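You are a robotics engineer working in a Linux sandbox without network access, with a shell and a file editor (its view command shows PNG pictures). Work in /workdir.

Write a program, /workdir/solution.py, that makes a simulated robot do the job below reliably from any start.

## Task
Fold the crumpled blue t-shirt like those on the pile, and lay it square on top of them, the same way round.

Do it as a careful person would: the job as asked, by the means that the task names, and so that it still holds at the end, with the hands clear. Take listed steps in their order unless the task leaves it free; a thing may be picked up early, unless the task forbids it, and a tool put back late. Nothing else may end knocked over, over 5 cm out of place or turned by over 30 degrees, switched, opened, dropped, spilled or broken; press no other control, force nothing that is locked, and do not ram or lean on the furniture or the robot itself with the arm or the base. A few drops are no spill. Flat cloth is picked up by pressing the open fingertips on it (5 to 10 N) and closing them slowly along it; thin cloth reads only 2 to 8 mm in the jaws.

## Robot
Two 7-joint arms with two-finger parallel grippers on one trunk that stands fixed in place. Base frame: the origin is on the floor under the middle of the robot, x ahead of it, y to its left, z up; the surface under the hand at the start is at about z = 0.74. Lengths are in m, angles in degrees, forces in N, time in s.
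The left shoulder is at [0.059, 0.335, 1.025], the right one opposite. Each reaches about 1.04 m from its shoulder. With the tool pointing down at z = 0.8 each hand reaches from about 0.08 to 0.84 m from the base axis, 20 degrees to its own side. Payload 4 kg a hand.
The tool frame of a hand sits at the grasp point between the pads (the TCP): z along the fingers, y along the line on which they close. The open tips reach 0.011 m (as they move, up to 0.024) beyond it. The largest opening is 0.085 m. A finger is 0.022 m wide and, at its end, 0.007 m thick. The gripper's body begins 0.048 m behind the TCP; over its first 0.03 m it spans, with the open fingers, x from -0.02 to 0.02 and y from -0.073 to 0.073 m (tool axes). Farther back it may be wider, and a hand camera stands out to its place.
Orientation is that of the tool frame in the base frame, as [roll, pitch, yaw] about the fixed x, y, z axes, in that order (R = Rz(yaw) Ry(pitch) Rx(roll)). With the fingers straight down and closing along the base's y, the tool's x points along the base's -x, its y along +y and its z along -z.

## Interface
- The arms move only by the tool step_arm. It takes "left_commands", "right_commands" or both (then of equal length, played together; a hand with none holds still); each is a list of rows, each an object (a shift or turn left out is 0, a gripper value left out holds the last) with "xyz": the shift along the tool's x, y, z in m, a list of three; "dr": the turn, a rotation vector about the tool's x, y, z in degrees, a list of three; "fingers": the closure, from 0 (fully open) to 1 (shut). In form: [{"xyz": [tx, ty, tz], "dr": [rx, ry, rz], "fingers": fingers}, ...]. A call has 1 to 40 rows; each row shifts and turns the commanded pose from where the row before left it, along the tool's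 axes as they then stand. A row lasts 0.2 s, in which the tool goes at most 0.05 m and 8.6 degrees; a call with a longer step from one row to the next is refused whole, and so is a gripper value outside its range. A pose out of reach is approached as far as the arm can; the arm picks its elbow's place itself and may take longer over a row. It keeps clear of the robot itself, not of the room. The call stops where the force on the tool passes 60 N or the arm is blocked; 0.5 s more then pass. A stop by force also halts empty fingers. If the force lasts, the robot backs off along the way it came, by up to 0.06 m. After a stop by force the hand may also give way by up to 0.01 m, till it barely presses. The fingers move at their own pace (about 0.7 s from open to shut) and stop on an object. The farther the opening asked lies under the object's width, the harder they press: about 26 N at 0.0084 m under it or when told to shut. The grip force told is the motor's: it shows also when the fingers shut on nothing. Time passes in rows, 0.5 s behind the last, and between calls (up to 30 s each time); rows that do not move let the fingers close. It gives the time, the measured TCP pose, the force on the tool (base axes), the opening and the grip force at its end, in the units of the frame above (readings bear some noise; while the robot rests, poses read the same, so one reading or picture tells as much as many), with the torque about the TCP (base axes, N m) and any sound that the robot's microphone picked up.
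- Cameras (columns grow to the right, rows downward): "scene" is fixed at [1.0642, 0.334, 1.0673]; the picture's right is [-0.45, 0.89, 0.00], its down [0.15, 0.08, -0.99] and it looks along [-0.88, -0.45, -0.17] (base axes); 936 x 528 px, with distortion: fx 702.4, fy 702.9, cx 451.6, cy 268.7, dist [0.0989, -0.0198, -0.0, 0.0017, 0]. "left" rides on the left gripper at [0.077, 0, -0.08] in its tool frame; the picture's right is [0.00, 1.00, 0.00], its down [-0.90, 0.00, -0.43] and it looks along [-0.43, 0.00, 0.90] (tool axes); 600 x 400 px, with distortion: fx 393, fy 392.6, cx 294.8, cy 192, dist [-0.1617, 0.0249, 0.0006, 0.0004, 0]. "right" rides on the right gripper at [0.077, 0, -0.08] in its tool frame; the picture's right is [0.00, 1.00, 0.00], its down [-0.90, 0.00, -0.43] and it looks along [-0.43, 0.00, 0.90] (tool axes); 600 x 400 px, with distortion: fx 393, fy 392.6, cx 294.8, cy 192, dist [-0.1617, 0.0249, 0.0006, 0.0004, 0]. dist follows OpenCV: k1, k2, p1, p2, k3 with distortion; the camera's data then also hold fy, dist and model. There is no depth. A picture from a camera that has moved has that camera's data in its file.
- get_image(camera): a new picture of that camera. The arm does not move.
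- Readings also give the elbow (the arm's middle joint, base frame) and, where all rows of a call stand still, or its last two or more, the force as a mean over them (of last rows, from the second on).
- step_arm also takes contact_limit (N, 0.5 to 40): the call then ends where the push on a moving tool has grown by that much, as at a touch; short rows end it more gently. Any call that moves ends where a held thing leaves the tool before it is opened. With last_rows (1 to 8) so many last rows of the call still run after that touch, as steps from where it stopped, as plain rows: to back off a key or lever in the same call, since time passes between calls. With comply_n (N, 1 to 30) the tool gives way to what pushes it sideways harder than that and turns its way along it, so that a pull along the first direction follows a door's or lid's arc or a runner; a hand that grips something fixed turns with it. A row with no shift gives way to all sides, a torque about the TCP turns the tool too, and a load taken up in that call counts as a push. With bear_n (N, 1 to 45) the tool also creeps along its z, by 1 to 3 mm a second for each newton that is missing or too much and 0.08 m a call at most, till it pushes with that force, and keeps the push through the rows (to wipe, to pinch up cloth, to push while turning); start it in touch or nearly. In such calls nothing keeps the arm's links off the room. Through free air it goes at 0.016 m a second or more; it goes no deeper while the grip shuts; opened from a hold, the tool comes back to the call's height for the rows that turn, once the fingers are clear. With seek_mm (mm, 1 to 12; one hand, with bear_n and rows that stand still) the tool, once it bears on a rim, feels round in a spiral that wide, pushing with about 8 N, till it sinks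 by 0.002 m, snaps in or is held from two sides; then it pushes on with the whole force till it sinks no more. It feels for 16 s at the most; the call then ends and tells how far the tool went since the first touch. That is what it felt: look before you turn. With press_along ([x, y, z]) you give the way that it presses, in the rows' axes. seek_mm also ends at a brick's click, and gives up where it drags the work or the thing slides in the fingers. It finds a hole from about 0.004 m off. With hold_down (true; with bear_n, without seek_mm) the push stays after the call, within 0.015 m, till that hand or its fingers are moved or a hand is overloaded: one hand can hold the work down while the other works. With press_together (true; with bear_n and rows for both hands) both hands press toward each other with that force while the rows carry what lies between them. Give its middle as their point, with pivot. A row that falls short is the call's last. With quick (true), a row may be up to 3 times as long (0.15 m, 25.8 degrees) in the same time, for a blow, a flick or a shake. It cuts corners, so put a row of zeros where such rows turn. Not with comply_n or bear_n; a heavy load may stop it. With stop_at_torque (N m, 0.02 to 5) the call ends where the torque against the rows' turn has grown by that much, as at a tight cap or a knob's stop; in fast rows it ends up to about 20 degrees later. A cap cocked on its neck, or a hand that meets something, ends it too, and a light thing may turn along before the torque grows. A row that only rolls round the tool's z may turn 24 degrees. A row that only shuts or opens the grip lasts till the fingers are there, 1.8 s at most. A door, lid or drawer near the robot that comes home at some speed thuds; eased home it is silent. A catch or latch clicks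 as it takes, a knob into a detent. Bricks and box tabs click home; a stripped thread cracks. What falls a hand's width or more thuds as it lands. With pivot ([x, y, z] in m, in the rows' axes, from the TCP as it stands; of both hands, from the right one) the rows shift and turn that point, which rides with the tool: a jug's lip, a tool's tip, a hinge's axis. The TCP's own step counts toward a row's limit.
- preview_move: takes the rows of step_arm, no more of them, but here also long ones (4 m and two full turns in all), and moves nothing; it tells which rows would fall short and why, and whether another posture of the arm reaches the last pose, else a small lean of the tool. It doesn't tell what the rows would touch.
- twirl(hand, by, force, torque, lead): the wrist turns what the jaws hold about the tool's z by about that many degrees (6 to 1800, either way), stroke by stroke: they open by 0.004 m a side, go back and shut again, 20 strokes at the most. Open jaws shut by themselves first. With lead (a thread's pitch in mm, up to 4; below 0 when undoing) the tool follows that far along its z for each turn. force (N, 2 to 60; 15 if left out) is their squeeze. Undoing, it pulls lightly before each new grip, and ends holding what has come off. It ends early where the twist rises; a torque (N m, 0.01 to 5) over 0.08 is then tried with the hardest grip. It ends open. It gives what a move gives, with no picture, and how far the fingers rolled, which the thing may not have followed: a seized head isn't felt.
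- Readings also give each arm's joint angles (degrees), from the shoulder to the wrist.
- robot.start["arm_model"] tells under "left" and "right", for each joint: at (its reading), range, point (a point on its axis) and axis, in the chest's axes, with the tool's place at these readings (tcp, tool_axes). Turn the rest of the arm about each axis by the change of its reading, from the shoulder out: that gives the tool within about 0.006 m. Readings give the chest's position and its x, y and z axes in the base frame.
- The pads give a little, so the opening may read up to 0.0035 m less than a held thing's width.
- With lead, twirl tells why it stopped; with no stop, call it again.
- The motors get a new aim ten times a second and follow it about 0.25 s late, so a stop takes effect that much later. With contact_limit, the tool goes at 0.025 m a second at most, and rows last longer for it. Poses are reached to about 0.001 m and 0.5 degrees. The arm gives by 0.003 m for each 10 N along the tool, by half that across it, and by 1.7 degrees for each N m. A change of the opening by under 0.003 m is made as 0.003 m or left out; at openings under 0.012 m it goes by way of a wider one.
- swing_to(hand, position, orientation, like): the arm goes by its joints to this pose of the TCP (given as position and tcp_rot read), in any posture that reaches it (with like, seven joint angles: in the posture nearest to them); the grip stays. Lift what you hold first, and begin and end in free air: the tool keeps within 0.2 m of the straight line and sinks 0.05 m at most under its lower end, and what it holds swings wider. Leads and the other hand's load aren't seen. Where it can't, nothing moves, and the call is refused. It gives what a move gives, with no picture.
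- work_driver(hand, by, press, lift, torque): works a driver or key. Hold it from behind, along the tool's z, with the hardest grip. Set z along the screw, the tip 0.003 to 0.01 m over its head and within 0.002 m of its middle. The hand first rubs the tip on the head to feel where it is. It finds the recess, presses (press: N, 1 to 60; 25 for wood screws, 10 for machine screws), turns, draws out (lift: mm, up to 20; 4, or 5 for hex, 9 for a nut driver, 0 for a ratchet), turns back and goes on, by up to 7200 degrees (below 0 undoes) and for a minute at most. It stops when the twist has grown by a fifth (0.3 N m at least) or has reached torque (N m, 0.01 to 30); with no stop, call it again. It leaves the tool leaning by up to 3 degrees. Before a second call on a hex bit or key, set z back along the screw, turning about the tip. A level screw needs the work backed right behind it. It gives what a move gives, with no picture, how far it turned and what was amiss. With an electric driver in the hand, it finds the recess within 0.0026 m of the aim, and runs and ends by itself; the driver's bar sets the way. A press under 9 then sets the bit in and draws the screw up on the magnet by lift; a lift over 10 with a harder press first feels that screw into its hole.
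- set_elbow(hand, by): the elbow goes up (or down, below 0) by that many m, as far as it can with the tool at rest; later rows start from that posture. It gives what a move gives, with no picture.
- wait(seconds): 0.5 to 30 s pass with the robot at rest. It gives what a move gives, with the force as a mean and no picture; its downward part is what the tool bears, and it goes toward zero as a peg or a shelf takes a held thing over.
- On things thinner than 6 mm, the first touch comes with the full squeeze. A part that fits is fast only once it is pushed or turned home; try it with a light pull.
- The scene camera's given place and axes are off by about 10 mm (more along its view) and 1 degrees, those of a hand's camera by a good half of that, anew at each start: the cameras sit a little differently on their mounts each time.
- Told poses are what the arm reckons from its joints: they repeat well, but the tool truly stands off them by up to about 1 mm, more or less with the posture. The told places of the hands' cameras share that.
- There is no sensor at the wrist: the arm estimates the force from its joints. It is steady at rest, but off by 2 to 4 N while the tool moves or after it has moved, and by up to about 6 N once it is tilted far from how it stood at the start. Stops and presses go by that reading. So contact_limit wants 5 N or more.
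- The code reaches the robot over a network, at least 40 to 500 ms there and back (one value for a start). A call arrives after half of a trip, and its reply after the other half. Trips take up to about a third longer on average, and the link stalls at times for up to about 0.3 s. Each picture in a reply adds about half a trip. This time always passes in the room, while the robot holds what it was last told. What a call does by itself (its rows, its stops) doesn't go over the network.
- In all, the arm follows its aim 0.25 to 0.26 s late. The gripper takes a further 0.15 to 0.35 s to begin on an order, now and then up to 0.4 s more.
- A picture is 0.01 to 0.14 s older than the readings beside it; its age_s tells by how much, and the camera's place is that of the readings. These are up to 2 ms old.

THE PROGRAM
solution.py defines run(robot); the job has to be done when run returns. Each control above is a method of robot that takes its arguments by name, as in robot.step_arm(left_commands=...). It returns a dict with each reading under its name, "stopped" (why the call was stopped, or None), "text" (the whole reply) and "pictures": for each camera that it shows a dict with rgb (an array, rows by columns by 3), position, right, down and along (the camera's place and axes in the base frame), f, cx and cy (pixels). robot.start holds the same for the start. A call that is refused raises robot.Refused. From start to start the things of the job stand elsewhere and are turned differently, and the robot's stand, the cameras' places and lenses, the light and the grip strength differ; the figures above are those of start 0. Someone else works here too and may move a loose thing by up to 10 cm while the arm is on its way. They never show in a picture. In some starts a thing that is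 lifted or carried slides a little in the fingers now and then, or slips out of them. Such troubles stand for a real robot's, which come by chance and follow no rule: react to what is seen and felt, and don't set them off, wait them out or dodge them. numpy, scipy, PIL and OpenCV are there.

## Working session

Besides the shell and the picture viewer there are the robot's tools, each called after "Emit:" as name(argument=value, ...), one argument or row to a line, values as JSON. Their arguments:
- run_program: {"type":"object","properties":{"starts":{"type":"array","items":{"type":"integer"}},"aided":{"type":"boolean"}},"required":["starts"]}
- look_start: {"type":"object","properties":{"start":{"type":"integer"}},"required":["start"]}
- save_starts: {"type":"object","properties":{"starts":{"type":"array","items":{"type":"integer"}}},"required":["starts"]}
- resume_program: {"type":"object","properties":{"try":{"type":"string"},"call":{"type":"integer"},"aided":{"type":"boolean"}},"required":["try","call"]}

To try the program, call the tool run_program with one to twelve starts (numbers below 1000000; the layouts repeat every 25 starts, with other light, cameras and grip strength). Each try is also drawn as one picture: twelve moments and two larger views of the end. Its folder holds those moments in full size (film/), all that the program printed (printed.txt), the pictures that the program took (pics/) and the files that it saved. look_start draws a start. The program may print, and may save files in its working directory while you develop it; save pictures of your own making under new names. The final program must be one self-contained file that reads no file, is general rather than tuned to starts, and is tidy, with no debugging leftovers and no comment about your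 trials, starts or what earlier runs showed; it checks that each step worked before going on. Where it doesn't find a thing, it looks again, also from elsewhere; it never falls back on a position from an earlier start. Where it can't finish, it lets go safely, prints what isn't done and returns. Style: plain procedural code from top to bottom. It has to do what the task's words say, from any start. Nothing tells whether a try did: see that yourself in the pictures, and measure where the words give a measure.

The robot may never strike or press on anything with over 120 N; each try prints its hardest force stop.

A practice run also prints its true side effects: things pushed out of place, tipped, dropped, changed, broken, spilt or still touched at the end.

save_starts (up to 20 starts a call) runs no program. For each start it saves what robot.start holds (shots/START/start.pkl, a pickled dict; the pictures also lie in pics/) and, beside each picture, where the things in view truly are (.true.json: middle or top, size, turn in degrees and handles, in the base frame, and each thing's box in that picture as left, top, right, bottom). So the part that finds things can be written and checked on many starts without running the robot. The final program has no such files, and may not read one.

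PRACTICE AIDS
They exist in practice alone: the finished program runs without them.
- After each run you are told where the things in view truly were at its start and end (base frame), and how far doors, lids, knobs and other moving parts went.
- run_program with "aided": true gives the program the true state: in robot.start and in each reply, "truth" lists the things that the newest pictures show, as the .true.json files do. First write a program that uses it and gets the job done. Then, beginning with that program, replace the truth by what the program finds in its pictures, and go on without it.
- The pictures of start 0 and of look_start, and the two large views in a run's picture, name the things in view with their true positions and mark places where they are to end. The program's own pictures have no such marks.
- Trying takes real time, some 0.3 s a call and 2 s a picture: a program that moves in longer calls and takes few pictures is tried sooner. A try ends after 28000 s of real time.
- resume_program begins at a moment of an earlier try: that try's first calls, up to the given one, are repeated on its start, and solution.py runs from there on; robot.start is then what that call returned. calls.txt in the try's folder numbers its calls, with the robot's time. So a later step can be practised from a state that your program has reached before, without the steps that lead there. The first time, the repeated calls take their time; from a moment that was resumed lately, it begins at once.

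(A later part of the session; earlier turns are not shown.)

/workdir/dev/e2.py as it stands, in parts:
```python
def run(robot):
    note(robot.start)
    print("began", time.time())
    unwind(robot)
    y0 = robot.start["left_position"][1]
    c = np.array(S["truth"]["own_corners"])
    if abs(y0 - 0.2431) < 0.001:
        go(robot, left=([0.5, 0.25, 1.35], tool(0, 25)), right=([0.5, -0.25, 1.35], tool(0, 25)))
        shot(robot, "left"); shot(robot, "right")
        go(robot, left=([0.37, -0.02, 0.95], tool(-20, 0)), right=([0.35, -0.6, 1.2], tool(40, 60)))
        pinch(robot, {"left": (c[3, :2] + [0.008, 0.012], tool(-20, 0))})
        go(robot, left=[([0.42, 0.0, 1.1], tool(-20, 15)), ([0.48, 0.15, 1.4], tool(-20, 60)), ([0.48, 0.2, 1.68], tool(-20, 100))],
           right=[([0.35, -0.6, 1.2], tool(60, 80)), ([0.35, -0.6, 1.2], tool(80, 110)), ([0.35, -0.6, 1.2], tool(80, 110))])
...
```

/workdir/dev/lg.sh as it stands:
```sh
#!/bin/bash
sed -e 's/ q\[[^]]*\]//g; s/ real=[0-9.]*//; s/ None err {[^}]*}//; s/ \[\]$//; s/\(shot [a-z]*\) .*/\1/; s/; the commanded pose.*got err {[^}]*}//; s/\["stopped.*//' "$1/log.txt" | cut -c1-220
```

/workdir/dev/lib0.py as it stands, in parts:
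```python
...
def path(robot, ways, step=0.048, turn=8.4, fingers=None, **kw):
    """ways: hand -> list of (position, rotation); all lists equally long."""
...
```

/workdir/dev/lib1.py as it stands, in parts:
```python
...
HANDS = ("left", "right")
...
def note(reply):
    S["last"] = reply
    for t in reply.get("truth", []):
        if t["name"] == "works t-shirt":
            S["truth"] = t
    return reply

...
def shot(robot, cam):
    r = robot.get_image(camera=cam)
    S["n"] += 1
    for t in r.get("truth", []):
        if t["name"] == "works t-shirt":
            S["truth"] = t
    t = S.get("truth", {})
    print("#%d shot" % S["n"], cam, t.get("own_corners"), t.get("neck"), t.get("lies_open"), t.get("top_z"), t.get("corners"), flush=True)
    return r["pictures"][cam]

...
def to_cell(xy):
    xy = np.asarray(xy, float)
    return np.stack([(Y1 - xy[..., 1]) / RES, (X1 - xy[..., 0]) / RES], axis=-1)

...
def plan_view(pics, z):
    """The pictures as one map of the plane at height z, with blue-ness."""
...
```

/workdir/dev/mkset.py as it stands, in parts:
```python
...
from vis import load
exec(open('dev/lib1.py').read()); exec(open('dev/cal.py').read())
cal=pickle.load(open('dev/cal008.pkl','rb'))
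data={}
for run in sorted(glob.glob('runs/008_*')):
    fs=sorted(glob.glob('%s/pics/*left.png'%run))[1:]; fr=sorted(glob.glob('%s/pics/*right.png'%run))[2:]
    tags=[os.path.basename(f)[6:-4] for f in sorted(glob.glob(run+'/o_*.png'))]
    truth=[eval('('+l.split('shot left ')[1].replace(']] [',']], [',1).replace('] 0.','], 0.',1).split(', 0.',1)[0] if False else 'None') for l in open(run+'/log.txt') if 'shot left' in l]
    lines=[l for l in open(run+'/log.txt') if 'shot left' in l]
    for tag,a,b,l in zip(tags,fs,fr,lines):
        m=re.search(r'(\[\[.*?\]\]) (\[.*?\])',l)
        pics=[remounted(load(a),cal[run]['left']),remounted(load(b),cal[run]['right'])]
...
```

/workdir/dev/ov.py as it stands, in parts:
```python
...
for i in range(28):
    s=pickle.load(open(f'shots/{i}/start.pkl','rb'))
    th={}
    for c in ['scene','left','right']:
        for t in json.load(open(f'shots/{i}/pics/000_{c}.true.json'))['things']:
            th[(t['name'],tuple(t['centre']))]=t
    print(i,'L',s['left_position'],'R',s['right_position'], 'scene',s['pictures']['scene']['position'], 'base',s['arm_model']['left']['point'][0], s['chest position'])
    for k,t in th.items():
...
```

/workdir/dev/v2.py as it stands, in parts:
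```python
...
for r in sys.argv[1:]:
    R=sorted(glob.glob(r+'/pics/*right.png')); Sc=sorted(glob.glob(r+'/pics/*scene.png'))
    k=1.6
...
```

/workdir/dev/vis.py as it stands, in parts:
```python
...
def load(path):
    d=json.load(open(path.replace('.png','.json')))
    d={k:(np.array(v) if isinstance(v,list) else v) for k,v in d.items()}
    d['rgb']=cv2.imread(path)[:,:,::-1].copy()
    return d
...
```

View /workdir/dev/m.png

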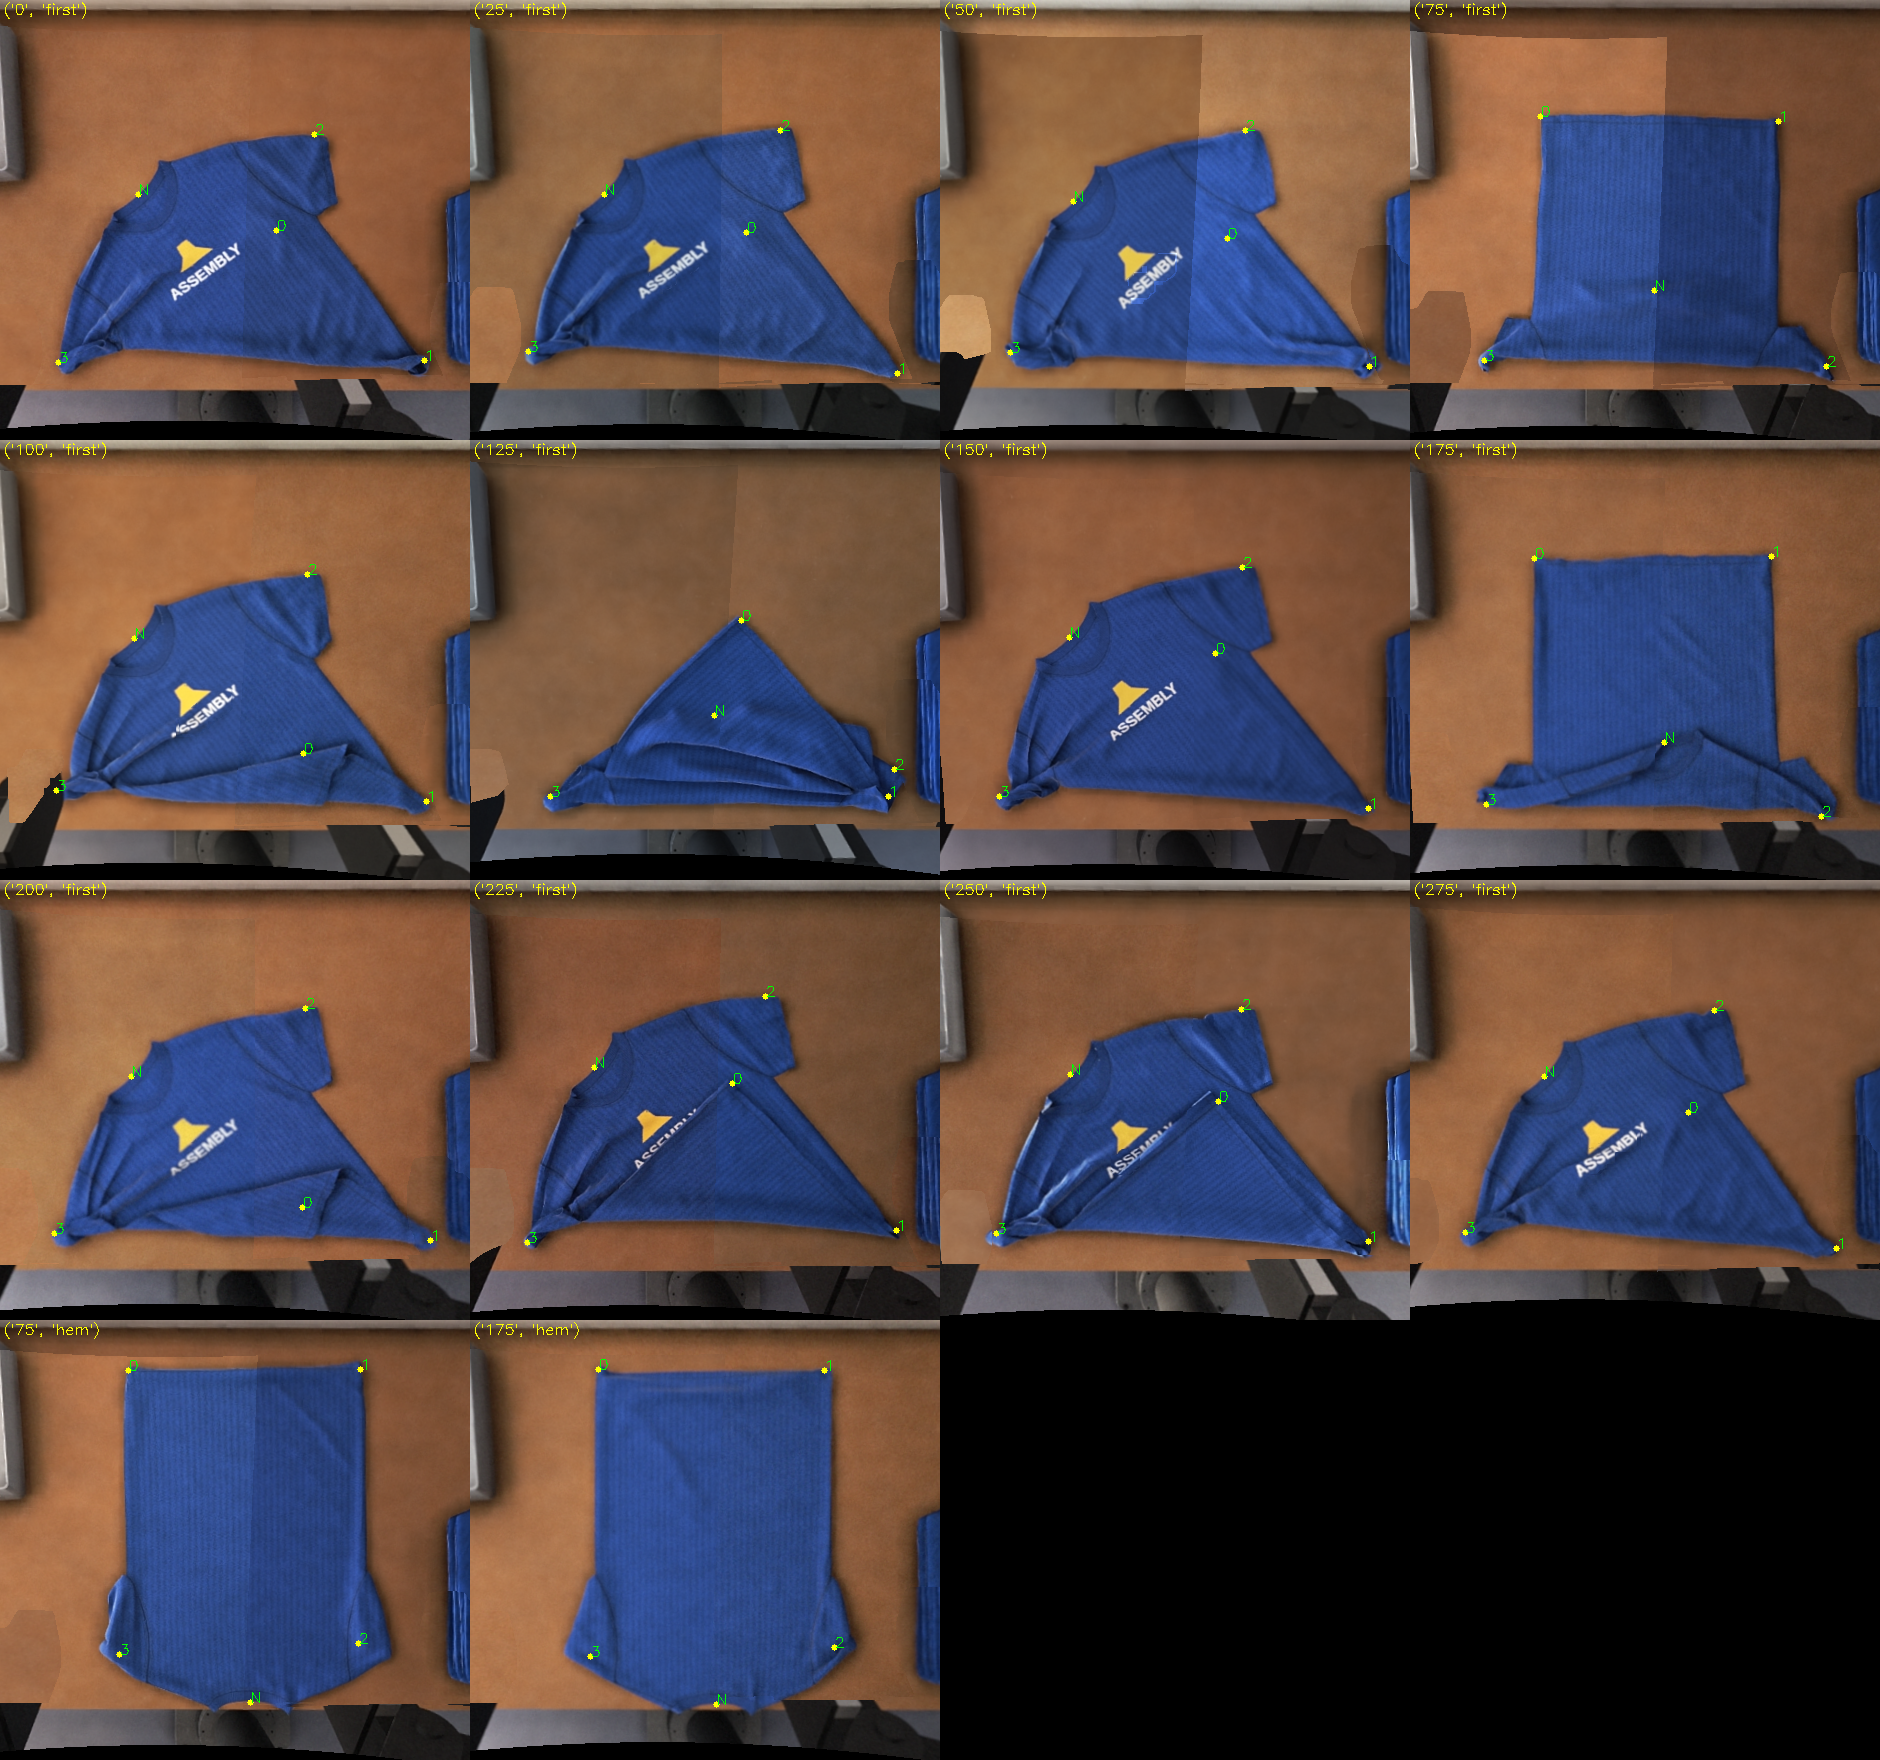

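```bash
cd /workdir; ls runs/008_start0/pics runs/007_start9/pics | head -70; bash dev/lg.sh runs/008_start0 | head -24; python3 - <<'P'
import pickle,numpy as np,cv2,json,sys
sys.path.insert(0,'dev')
exec(open('dev/lib1.py').read())
out=[]
for i in range(0,25):
    s=pickle.load(open(f'shots/{i}/start.pkl','rb'))
    pics=[{k:(np.array(v) if isinstance(v,list) else v) for k,v in s['pictures'][h].items()} for h in HANDS]
    im=plan_view(pics,0.76)[:,:,::-1].copy()
    th={}
    for c in ['scene','left','right']:
        for t in json.load(open(f'shots/{i}/pics/000_{c}.true.json'))['things']: th[t['name']]=t
    t=th['works t-shirt']
    for k,p in enumerate(t['own_corners']+[t['neck']]):
        c=tuple(to_cell(p[:2]).round().astype(int)); cv2.circle(im,c,3,(0,255,255),-1); cv2.putText(im,'0123N'[k],c,0,0.5,(0,255,0),1)
    c=to_cell(t['centre'][:2]).astype(int)
    im=im[c[1]-160:c[1]+160,c[0]-160:c[0]+160].copy(); cv2.putText(im,str(i),(3,14),0,0.5,(0,255,255),1)
    out.append(im)
    print(i,s['left_position'],s['right_position'],t['centre'],t['top_z'],max(x['top_z'] for x in th.values() if x['name'].startswith('folded')))
cv2.imwrite('dev/m.png',np.vstack([np.hstack(out[i:i+5]) for i in range(0,25,5)]))
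P
```

```text
runs/007_start9/pics:
000_left.json
000_left.png
000_right.json
000_right.png
000_scene.json
000_scene.png
011_right.json
011_right.png
016_scene.json
016_scene.png
021_right.json
021_right.png
022_left.json
022_left.png
028_scene.json
028_scene.png
034_right.json
034_right.png
035_left.json
035_left.png
040_scene.json
040_scene.png
045_right.json
045_right.png
046_left.json
046_left.png

runs/008_start0/pics:
000_left.json
000_left.png
000_right.json
000_right.png
000_scene.json
000_scene.png
011_right.json
011_right.png
019_scene.json
019_scene.png
024_left.json
024_left.png
025_right.json
025_right.png
033_scene.json
033_scene.png
039_left.json
039_left.png
040_right.json
040_right.png
053_left.json
053_left.png
054_right.json
054_right.png
068_left.json
068_left.png
069_right.json
069_right.png
077_left.json
077_left.png
078_right.json
078_right.png
086_left.json
086_left.png
087_right.json
087_right.png
variant 0 {'opening': 0.4, 'closing': 1}
#1 swing t=9.5 dt=9.5 [ 12.   9.   0.  96.   0.  75. -12.] None l p[0.4199, 0.2496, 1.05] F[1.7, -0.6, 0.0] w0.0850
#2 swing t=17.1 dt=7.6 [-11.   7.   0.  89.  -0.  84.  11.] None r p[0.4204, -0.3997, 1.0997] F[-1.2, 0.4, -1.1] w0.0850
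#3 play 10 t=20.5 dt=3.4 l p[0.3793, -0.0504, 0.7763] F[-0.5, 0.8, 2.0] w0.0511
#4 play 8 t=27.5 dt=7.0 l p[0.3811, -0.049, 0.7678] F[2.2, 2.2, 7.1] w0.0062
#5 play 31 t=35.1 dt=7.6 l p[0.4999, 0.3882, 1.1457] F[0.6, 0.1, -1.8] w0.0062
#6 play 7 t=37.9 dt=2.8 r p[0.4488, -0.111, 1.1008] F[-0.7, -0.5, -2.0] w0.0850
#7 shot right
#8 play 9 t=41.3 dt=3.4 r p[0.6423, -0.0231, 0.7764] F[-0.7, -0.3, 0.0] w0.0511
#9 play 8 t=44.2 dt=2.9 r p[0.6432, -0.0182, 0.7663] F[-0.9, 4.6, 7.1] w0.0023
lay from 0.8490000000000001
#10 play 13 t=48.2 dt=4.0 l p[0.8487, 0.3108, 1.2379] F[1.7, -0.1, -1.5] w0.0059 r p[0.8478, -0.1097, 1.2344] F[-0.5, 2.1, -3.1] w0.0023
#11 play 4 t=55.6 dt=7.4 l p[0.849, 0.4795, 1.2383] F[0.2, -1.6, -2.3] w0.0066 r p[0.8468, -0.2778, 1.2337] F[-0.7, 3.8, -3.2] w0.0023
spread 0.4205009631380171 0.7573031955564429
#12 shot scene
#13 play 18 t=60.6 dt=5.0 l p[0.359, 0.4681, 0.777] F[1.8, -2.3, 2.8] w0.0062 r p[0.3591, -0.2679, 0.7761] F[0.9, 1.8, -1.2] w0.0023
#14 play 4 t=62.9 dt=2.3 l p[0.3585, 0.4689, 0.836] F[0.4, 1.0, 0.7] w0.0343 r p[0.359, -0.2679, 0.8357] F[-0.3, -1.3, -1.5] w0.0343
#15 play 13 t=66.2 dt=3.3 l p[0.5391, 0.2473, 1.3591] F[0.4, -0.3, -1.2] w0.0850 r p[0.539, -0.0482, 1.359] F[0.0, 1.3, -2.1] w0.0850
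#16 shot left
#17 shot right
#18 play 14 t=71.4 dt=5.2 l p[0.5289, 0.4099, 0.7753] F[1.0, -0.5, -0.6] w0.0511 r p[0.7595, 0.1409, 0.7815] F[0.6, 0.3, -1.9] w0.0511
#19 play 8 t=78.5 dt=7.1 l p[0.5307, 0.4061, 0.7661] F[2.0, -4.7, 6.6] w0.0051 r p[0.7712, 0.1498, 0.7684] F[-1.8, 1.1, 7.7] w0.0062
lay from 0.9390000000000001
#20 play 19 t=84.0 dt=5.5 l p[0.9429, 0.2699, 1.3805] F[1.5, 1.8, -3.0] w0.0047 r p[0.9447, -0.0705, 1.3769] F[1.3, 2.4, -2.3] w0.0023Traceback (most recent call last):
  File "<stdin>", line 18, in <module>
  File "<stdin>", line 18, in <genexpr>
KeyError: 'top_z'
```

View /workdir/dev/m.png

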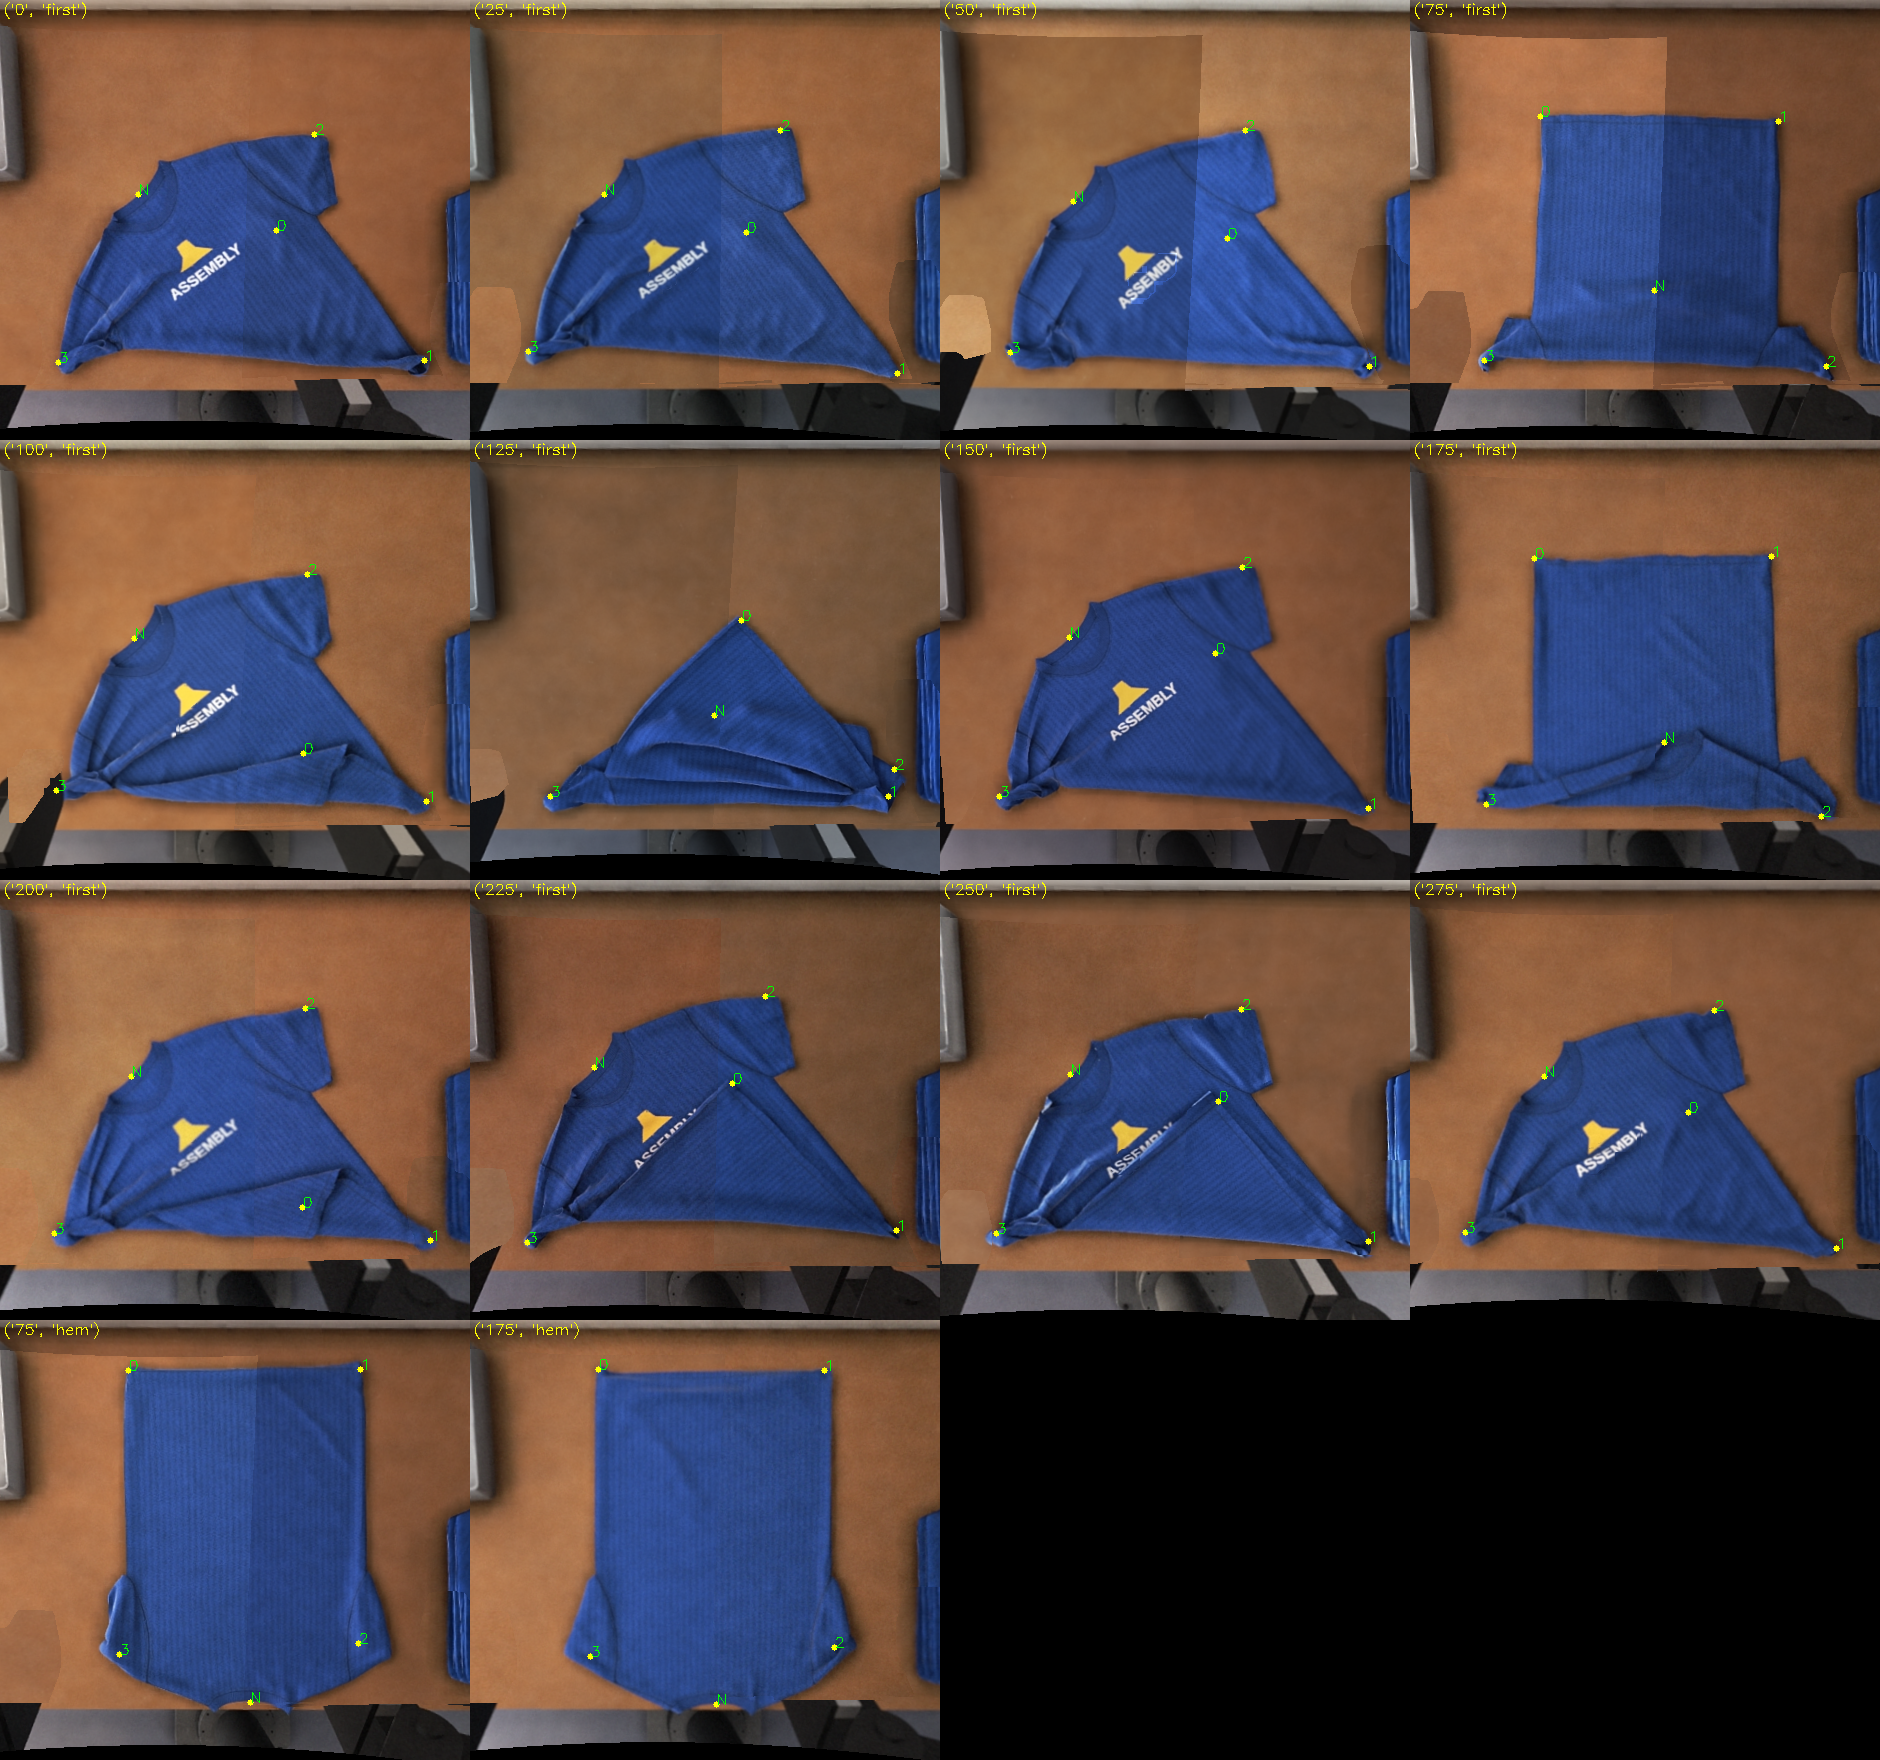

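```bash
cd /workdir; python3 - <<'P'
import pickle,numpy as np,cv2,json,sys
sys.path.insert(0,'dev')
from vis import load
exec(open('dev/lib1.py').read())
out=[]
for i in range(0,25):
    s=pickle.load(open(f'shots/{i}/start.pkl','rb'))
    pics=[{k:(np.array(v) if isinstance(v,list) else v) for k,v in s['pictures'][h].items()} for h in HANDS]
    im=plan_view(pics,0.76)[:,:,::-1].copy()
    th={}
    for c in ['scene','left','right']:
        for t in json.load(open(f'shots/{i}/pics/000_{c}.true.json'))['things']: th[t['name'],tuple(t['centre'])]=t
    t=[x for x in th.values() if x['name']=='works t-shirt'][0]
    for k,p in enumerate(t['own_corners']+[t['neck']]):
        c=tuple(to_cell(p[:2]).round().astype(int)); cv2.circle(im,c,3,(0,255,255),-1); cv2.putText(im,'0123N'[k],c,0,0.5,(0,255,0),1)
    c=to_cell(t['centre'][:2]).astype(int)
    im=im[c[1]-130:c[1]+130,c[0]-130:c[0]+130].copy(); cv2.putText(im,str(i),(3,14),0,0.5,(0,255,255),1)
    out.append(im)
    P=[x for x in th.values() if x['name'].startswith('folded')]
    print(i,s['left_position'][:2],s['right_position'][:2],t['centre'],t['own_corners'][3],len(P),max(P,key=lambda x:x['centre'][2])['centre'] if P else None)
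print(P)
cv2.imwrite('dev/m.png',np.vstack([np.hstack(out[i:i+5]) for i in range(0,25,5)]))
P
```

```text
0 [0.4861, 0.2431] [0.4921, -0.2305] [0.534, -0.022, 0.771] [0.364, -0.054, 0.741] 3 [0.539, -0.44, 0.789]
1 [0.479, 0.5804] [0.3739, 0.032] [0.559, 0.282, 0.77] [0.41, 0.193, 0.741] 3 [0.489, -0.19, 0.789]
2 [0.4267, 0.1737] [0.5011, -0.2077] [0.521, -0.016, 0.77] [0.387, -0.126, 0.741] 3 [0.489, -0.39, 0.789]
3 [0.462, 0.2861] [0.4439, -0.12] [0.512, 0.097, 0.77] [0.348, 0.041, 0.741] 3 [0.489, -0.39, 0.789]
4 [0.4207, 0.1858] [0.4239, -0.1782] [0.523, 0.043, 0.77] [0.365, -0.03, 0.741] 2 [0.539, -0.44, 0.789]
5 [0.4527, 0.0811] [0.4551, -0.2973] [0.607, -0.129, 0.77] [0.461, -0.223, 0.741] 3 [0.589, -0.54, 0.789]
6 [0.4828, 0.3994] [0.4409, -0.1297] [0.494, 0.071, 0.77] [0.333, 0.006, 0.741] 3 [0.439, -0.34, 0.789]
7 [0.539, 0.0712] [0.4924, -0.3881] [0.629, -0.24, 0.77] [0.476, -0.322, 0.741] 3 [0.539, -0.64, 0.789]
8 [0.4902, 0.3178] [0.4398, -0.1339] [0.494, 0.07, 0.77] [0.322, 0.044, 0.741] 3 [0.439, -0.34, 0.789]
9 [0.4808, 0.2532] [0.5037, -0.2039] [0.477, 0.037, 0.77] [0.305, 0.016, 0.741] 3 [0.439, -0.44, 0.789]
10 [0.3188, 0.4806] [0.3701, 0.069] [0.55, 0.468, 0.771] [0.378, 0.448, 0.741] 3 [0.439, 0.06, 0.789]
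11 [0.4902, 0.2338] [0.4322, -0.1576] [0.586, 0.024, 0.77] [0.45, -0.084, 0.741] 2 [0.539, -0.44, 0.789]
12 [0.4535, 0.0778] [0.461, -0.2882] [0.466, -0.155, 0.77] [0.302, -0.213, 0.741] 3 [0.439, -0.54, 0.789]
13 [0.4534, 0.0752] [0.483, -0.3524] [0.538, -0.056, 0.77] [0.371, -0.103, 0.741] 3 [0.539, -0.54, 0.789]
14 [0.3937, 0.5766] [0.4532, 0.0759] [0.554, 0.339, 0.77] [0.446, 0.202, 0.741] 3 [0.489, -0.09, 0.789]
15 [0.3762, -0.0026] [0.4685, -0.5248] [0.572, -0.294, 0.77] [0.434, -0.401, 0.741] 3 [0.589, -0.69, 0.789]
16 [0.4581, 0.2926] [0.3742, -0.0362] [0.59, 0.13, 0.77] [0.488, -0.01, 0.741] 3 [0.589, -0.29, 0.789]
17 [0.5461, 0.4209] [0.4582, -0.039] [0.52, 0.131, 0.77] [0.349, 0.1, 0.741] 3 [0.489, -0.29, 0.789]
18 [0.5395, 0.0667] [0.4917, -0.3881] [0.502, -0.105, 0.77] [0.353, -0.195, 0.741] 3 [0.489, -0.59, 0.789]
19 [0.4526, 0.0821] [0.5257, -0.3962] [0.612, -0.14, 0.77] [0.475, -0.247, 0.741] 3 [0.589, -0.64, 0.789]
20 [0.454, -0.0683] [0.47, -0.5881] [0.477, -0.332, 0.77] [0.308, -0.373, 0.741] 3 [0.439, -0.74, 0.789]
21 [0.4818, 0.2516] [0.4161, -0.1958] [0.554, 0.023, 0.77] [0.391, -0.037, 0.741] 3 [0.539, -0.44, 0.789]
22 [0.4076, 0.2127] [0.4835, -0.2476] [0.449, 0.053, 0.77] [0.295, -0.028, 0.741] 2 [0.439, -0.44, 0.789]
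23 [0.4717, 0.2681] [0.5356, -0.0929] [0.481, 0.138, 0.77] [0.316, 0.085, 0.741] 3 [0.439, -0.34, 0.789]
24 [0.4407, 0.3185] [0.4447, -0.1168] [0.476, 0.047, 0.77] [0.304, 0.022, 0.741] 3 [0.439, -0.34, 0.789]
[{'name': 'folded works t-shirt', 'centre': [0.439, -0.34, 0.789], 'size': [0.286, 0.372, 0.02], 'yaw': -90.0, 'tilt': 0, 'foot_top_z': [0.779, 0.799], 'box': [-33, -40, 218, 253]}, {'name': 'folded works t-shirt', 'centre': [0.45, -0.332, 0.769], 'size': [0.286, 0.372, 0.02], 'yaw': -89.0, 'tilt': 0, 'foot_top_z': [0.756, 0.781], 'box': [174, -40, 228, 241]}, {'name': 'folded works t-shirt', 'centre': [0.446, -0.342, 0.749], 'size': [0.286, 0.372, 0.02], 'yaw': -91.0, 'tilt': 0, 'foot_top_z': [0.736, 0.762], 'box': [194, -39, 209, 40]}]
```

View /workdir/dev/m.png

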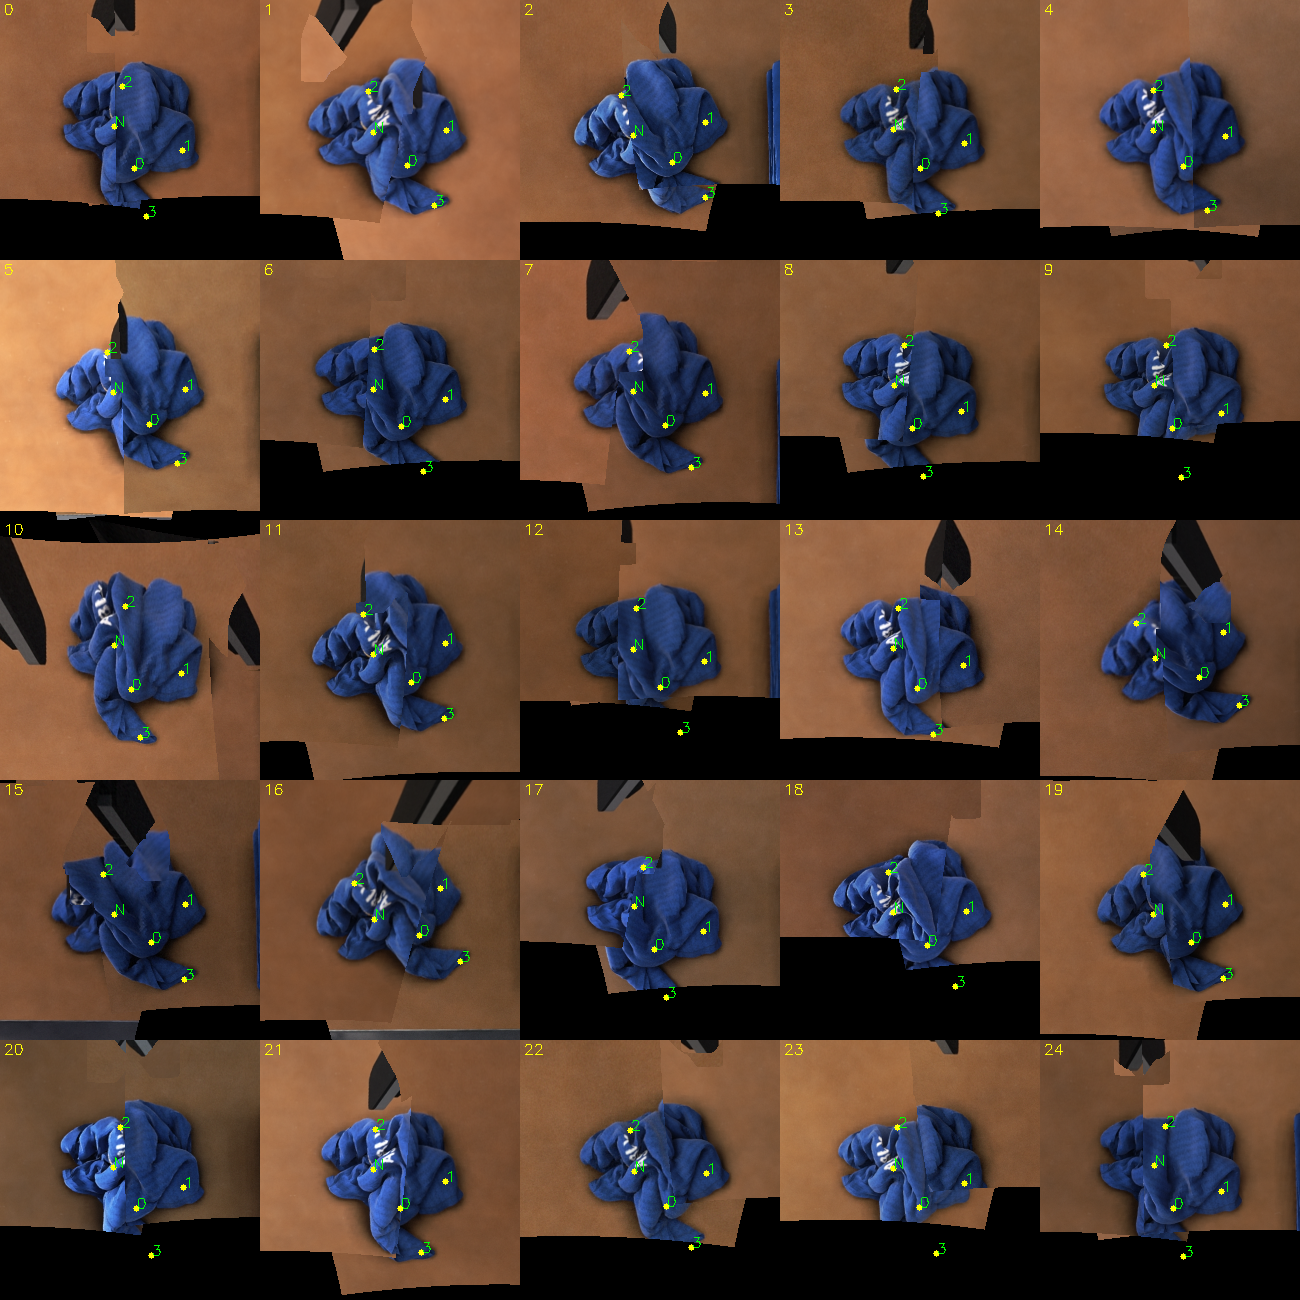

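```bash
cd /workdir; python3 - <<'P'
import pickle,numpy as np,cv2,json,sys,glob,re
sys.path.insert(0,'dev')
from vis import load
exec(open('dev/lib1.py').read())
out=[]
for run in sorted(glob.glob('runs/008_*')):
    f=sorted(glob.glob(run+'/pics/*right.png'))[1]
    l=[l for l in open(run+'/log.txt') if 'shot right' in l][0]
    c=np.array(eval(re.search(r'(\[\[.*?\]\])',l).group(1)))
    pic=load(f)
    im=plan_view([pic],0.745)[:,:,::-1].copy()
    for k,p in enumerate(c):
        q=tuple(to_cell(p[:2]).round().astype(int)); cv2.circle(im,q,3,(0,255,255),-1); cv2.putText(im,'0123N'[k]+' %.2f'%p[2],q,0,0.4,(0,255,0),1)
    im=im[150:470,450:800].copy(); cv2.putText(im,run[14:],(3,14),0,0.5,(0,255,255),1)
    out.append(im)
cv2.imwrite('dev/m.png',np.vstack([np.hstack(out[i:i+4]) for i in range(0,12,4)]))
P
```

```text
(no output)
```

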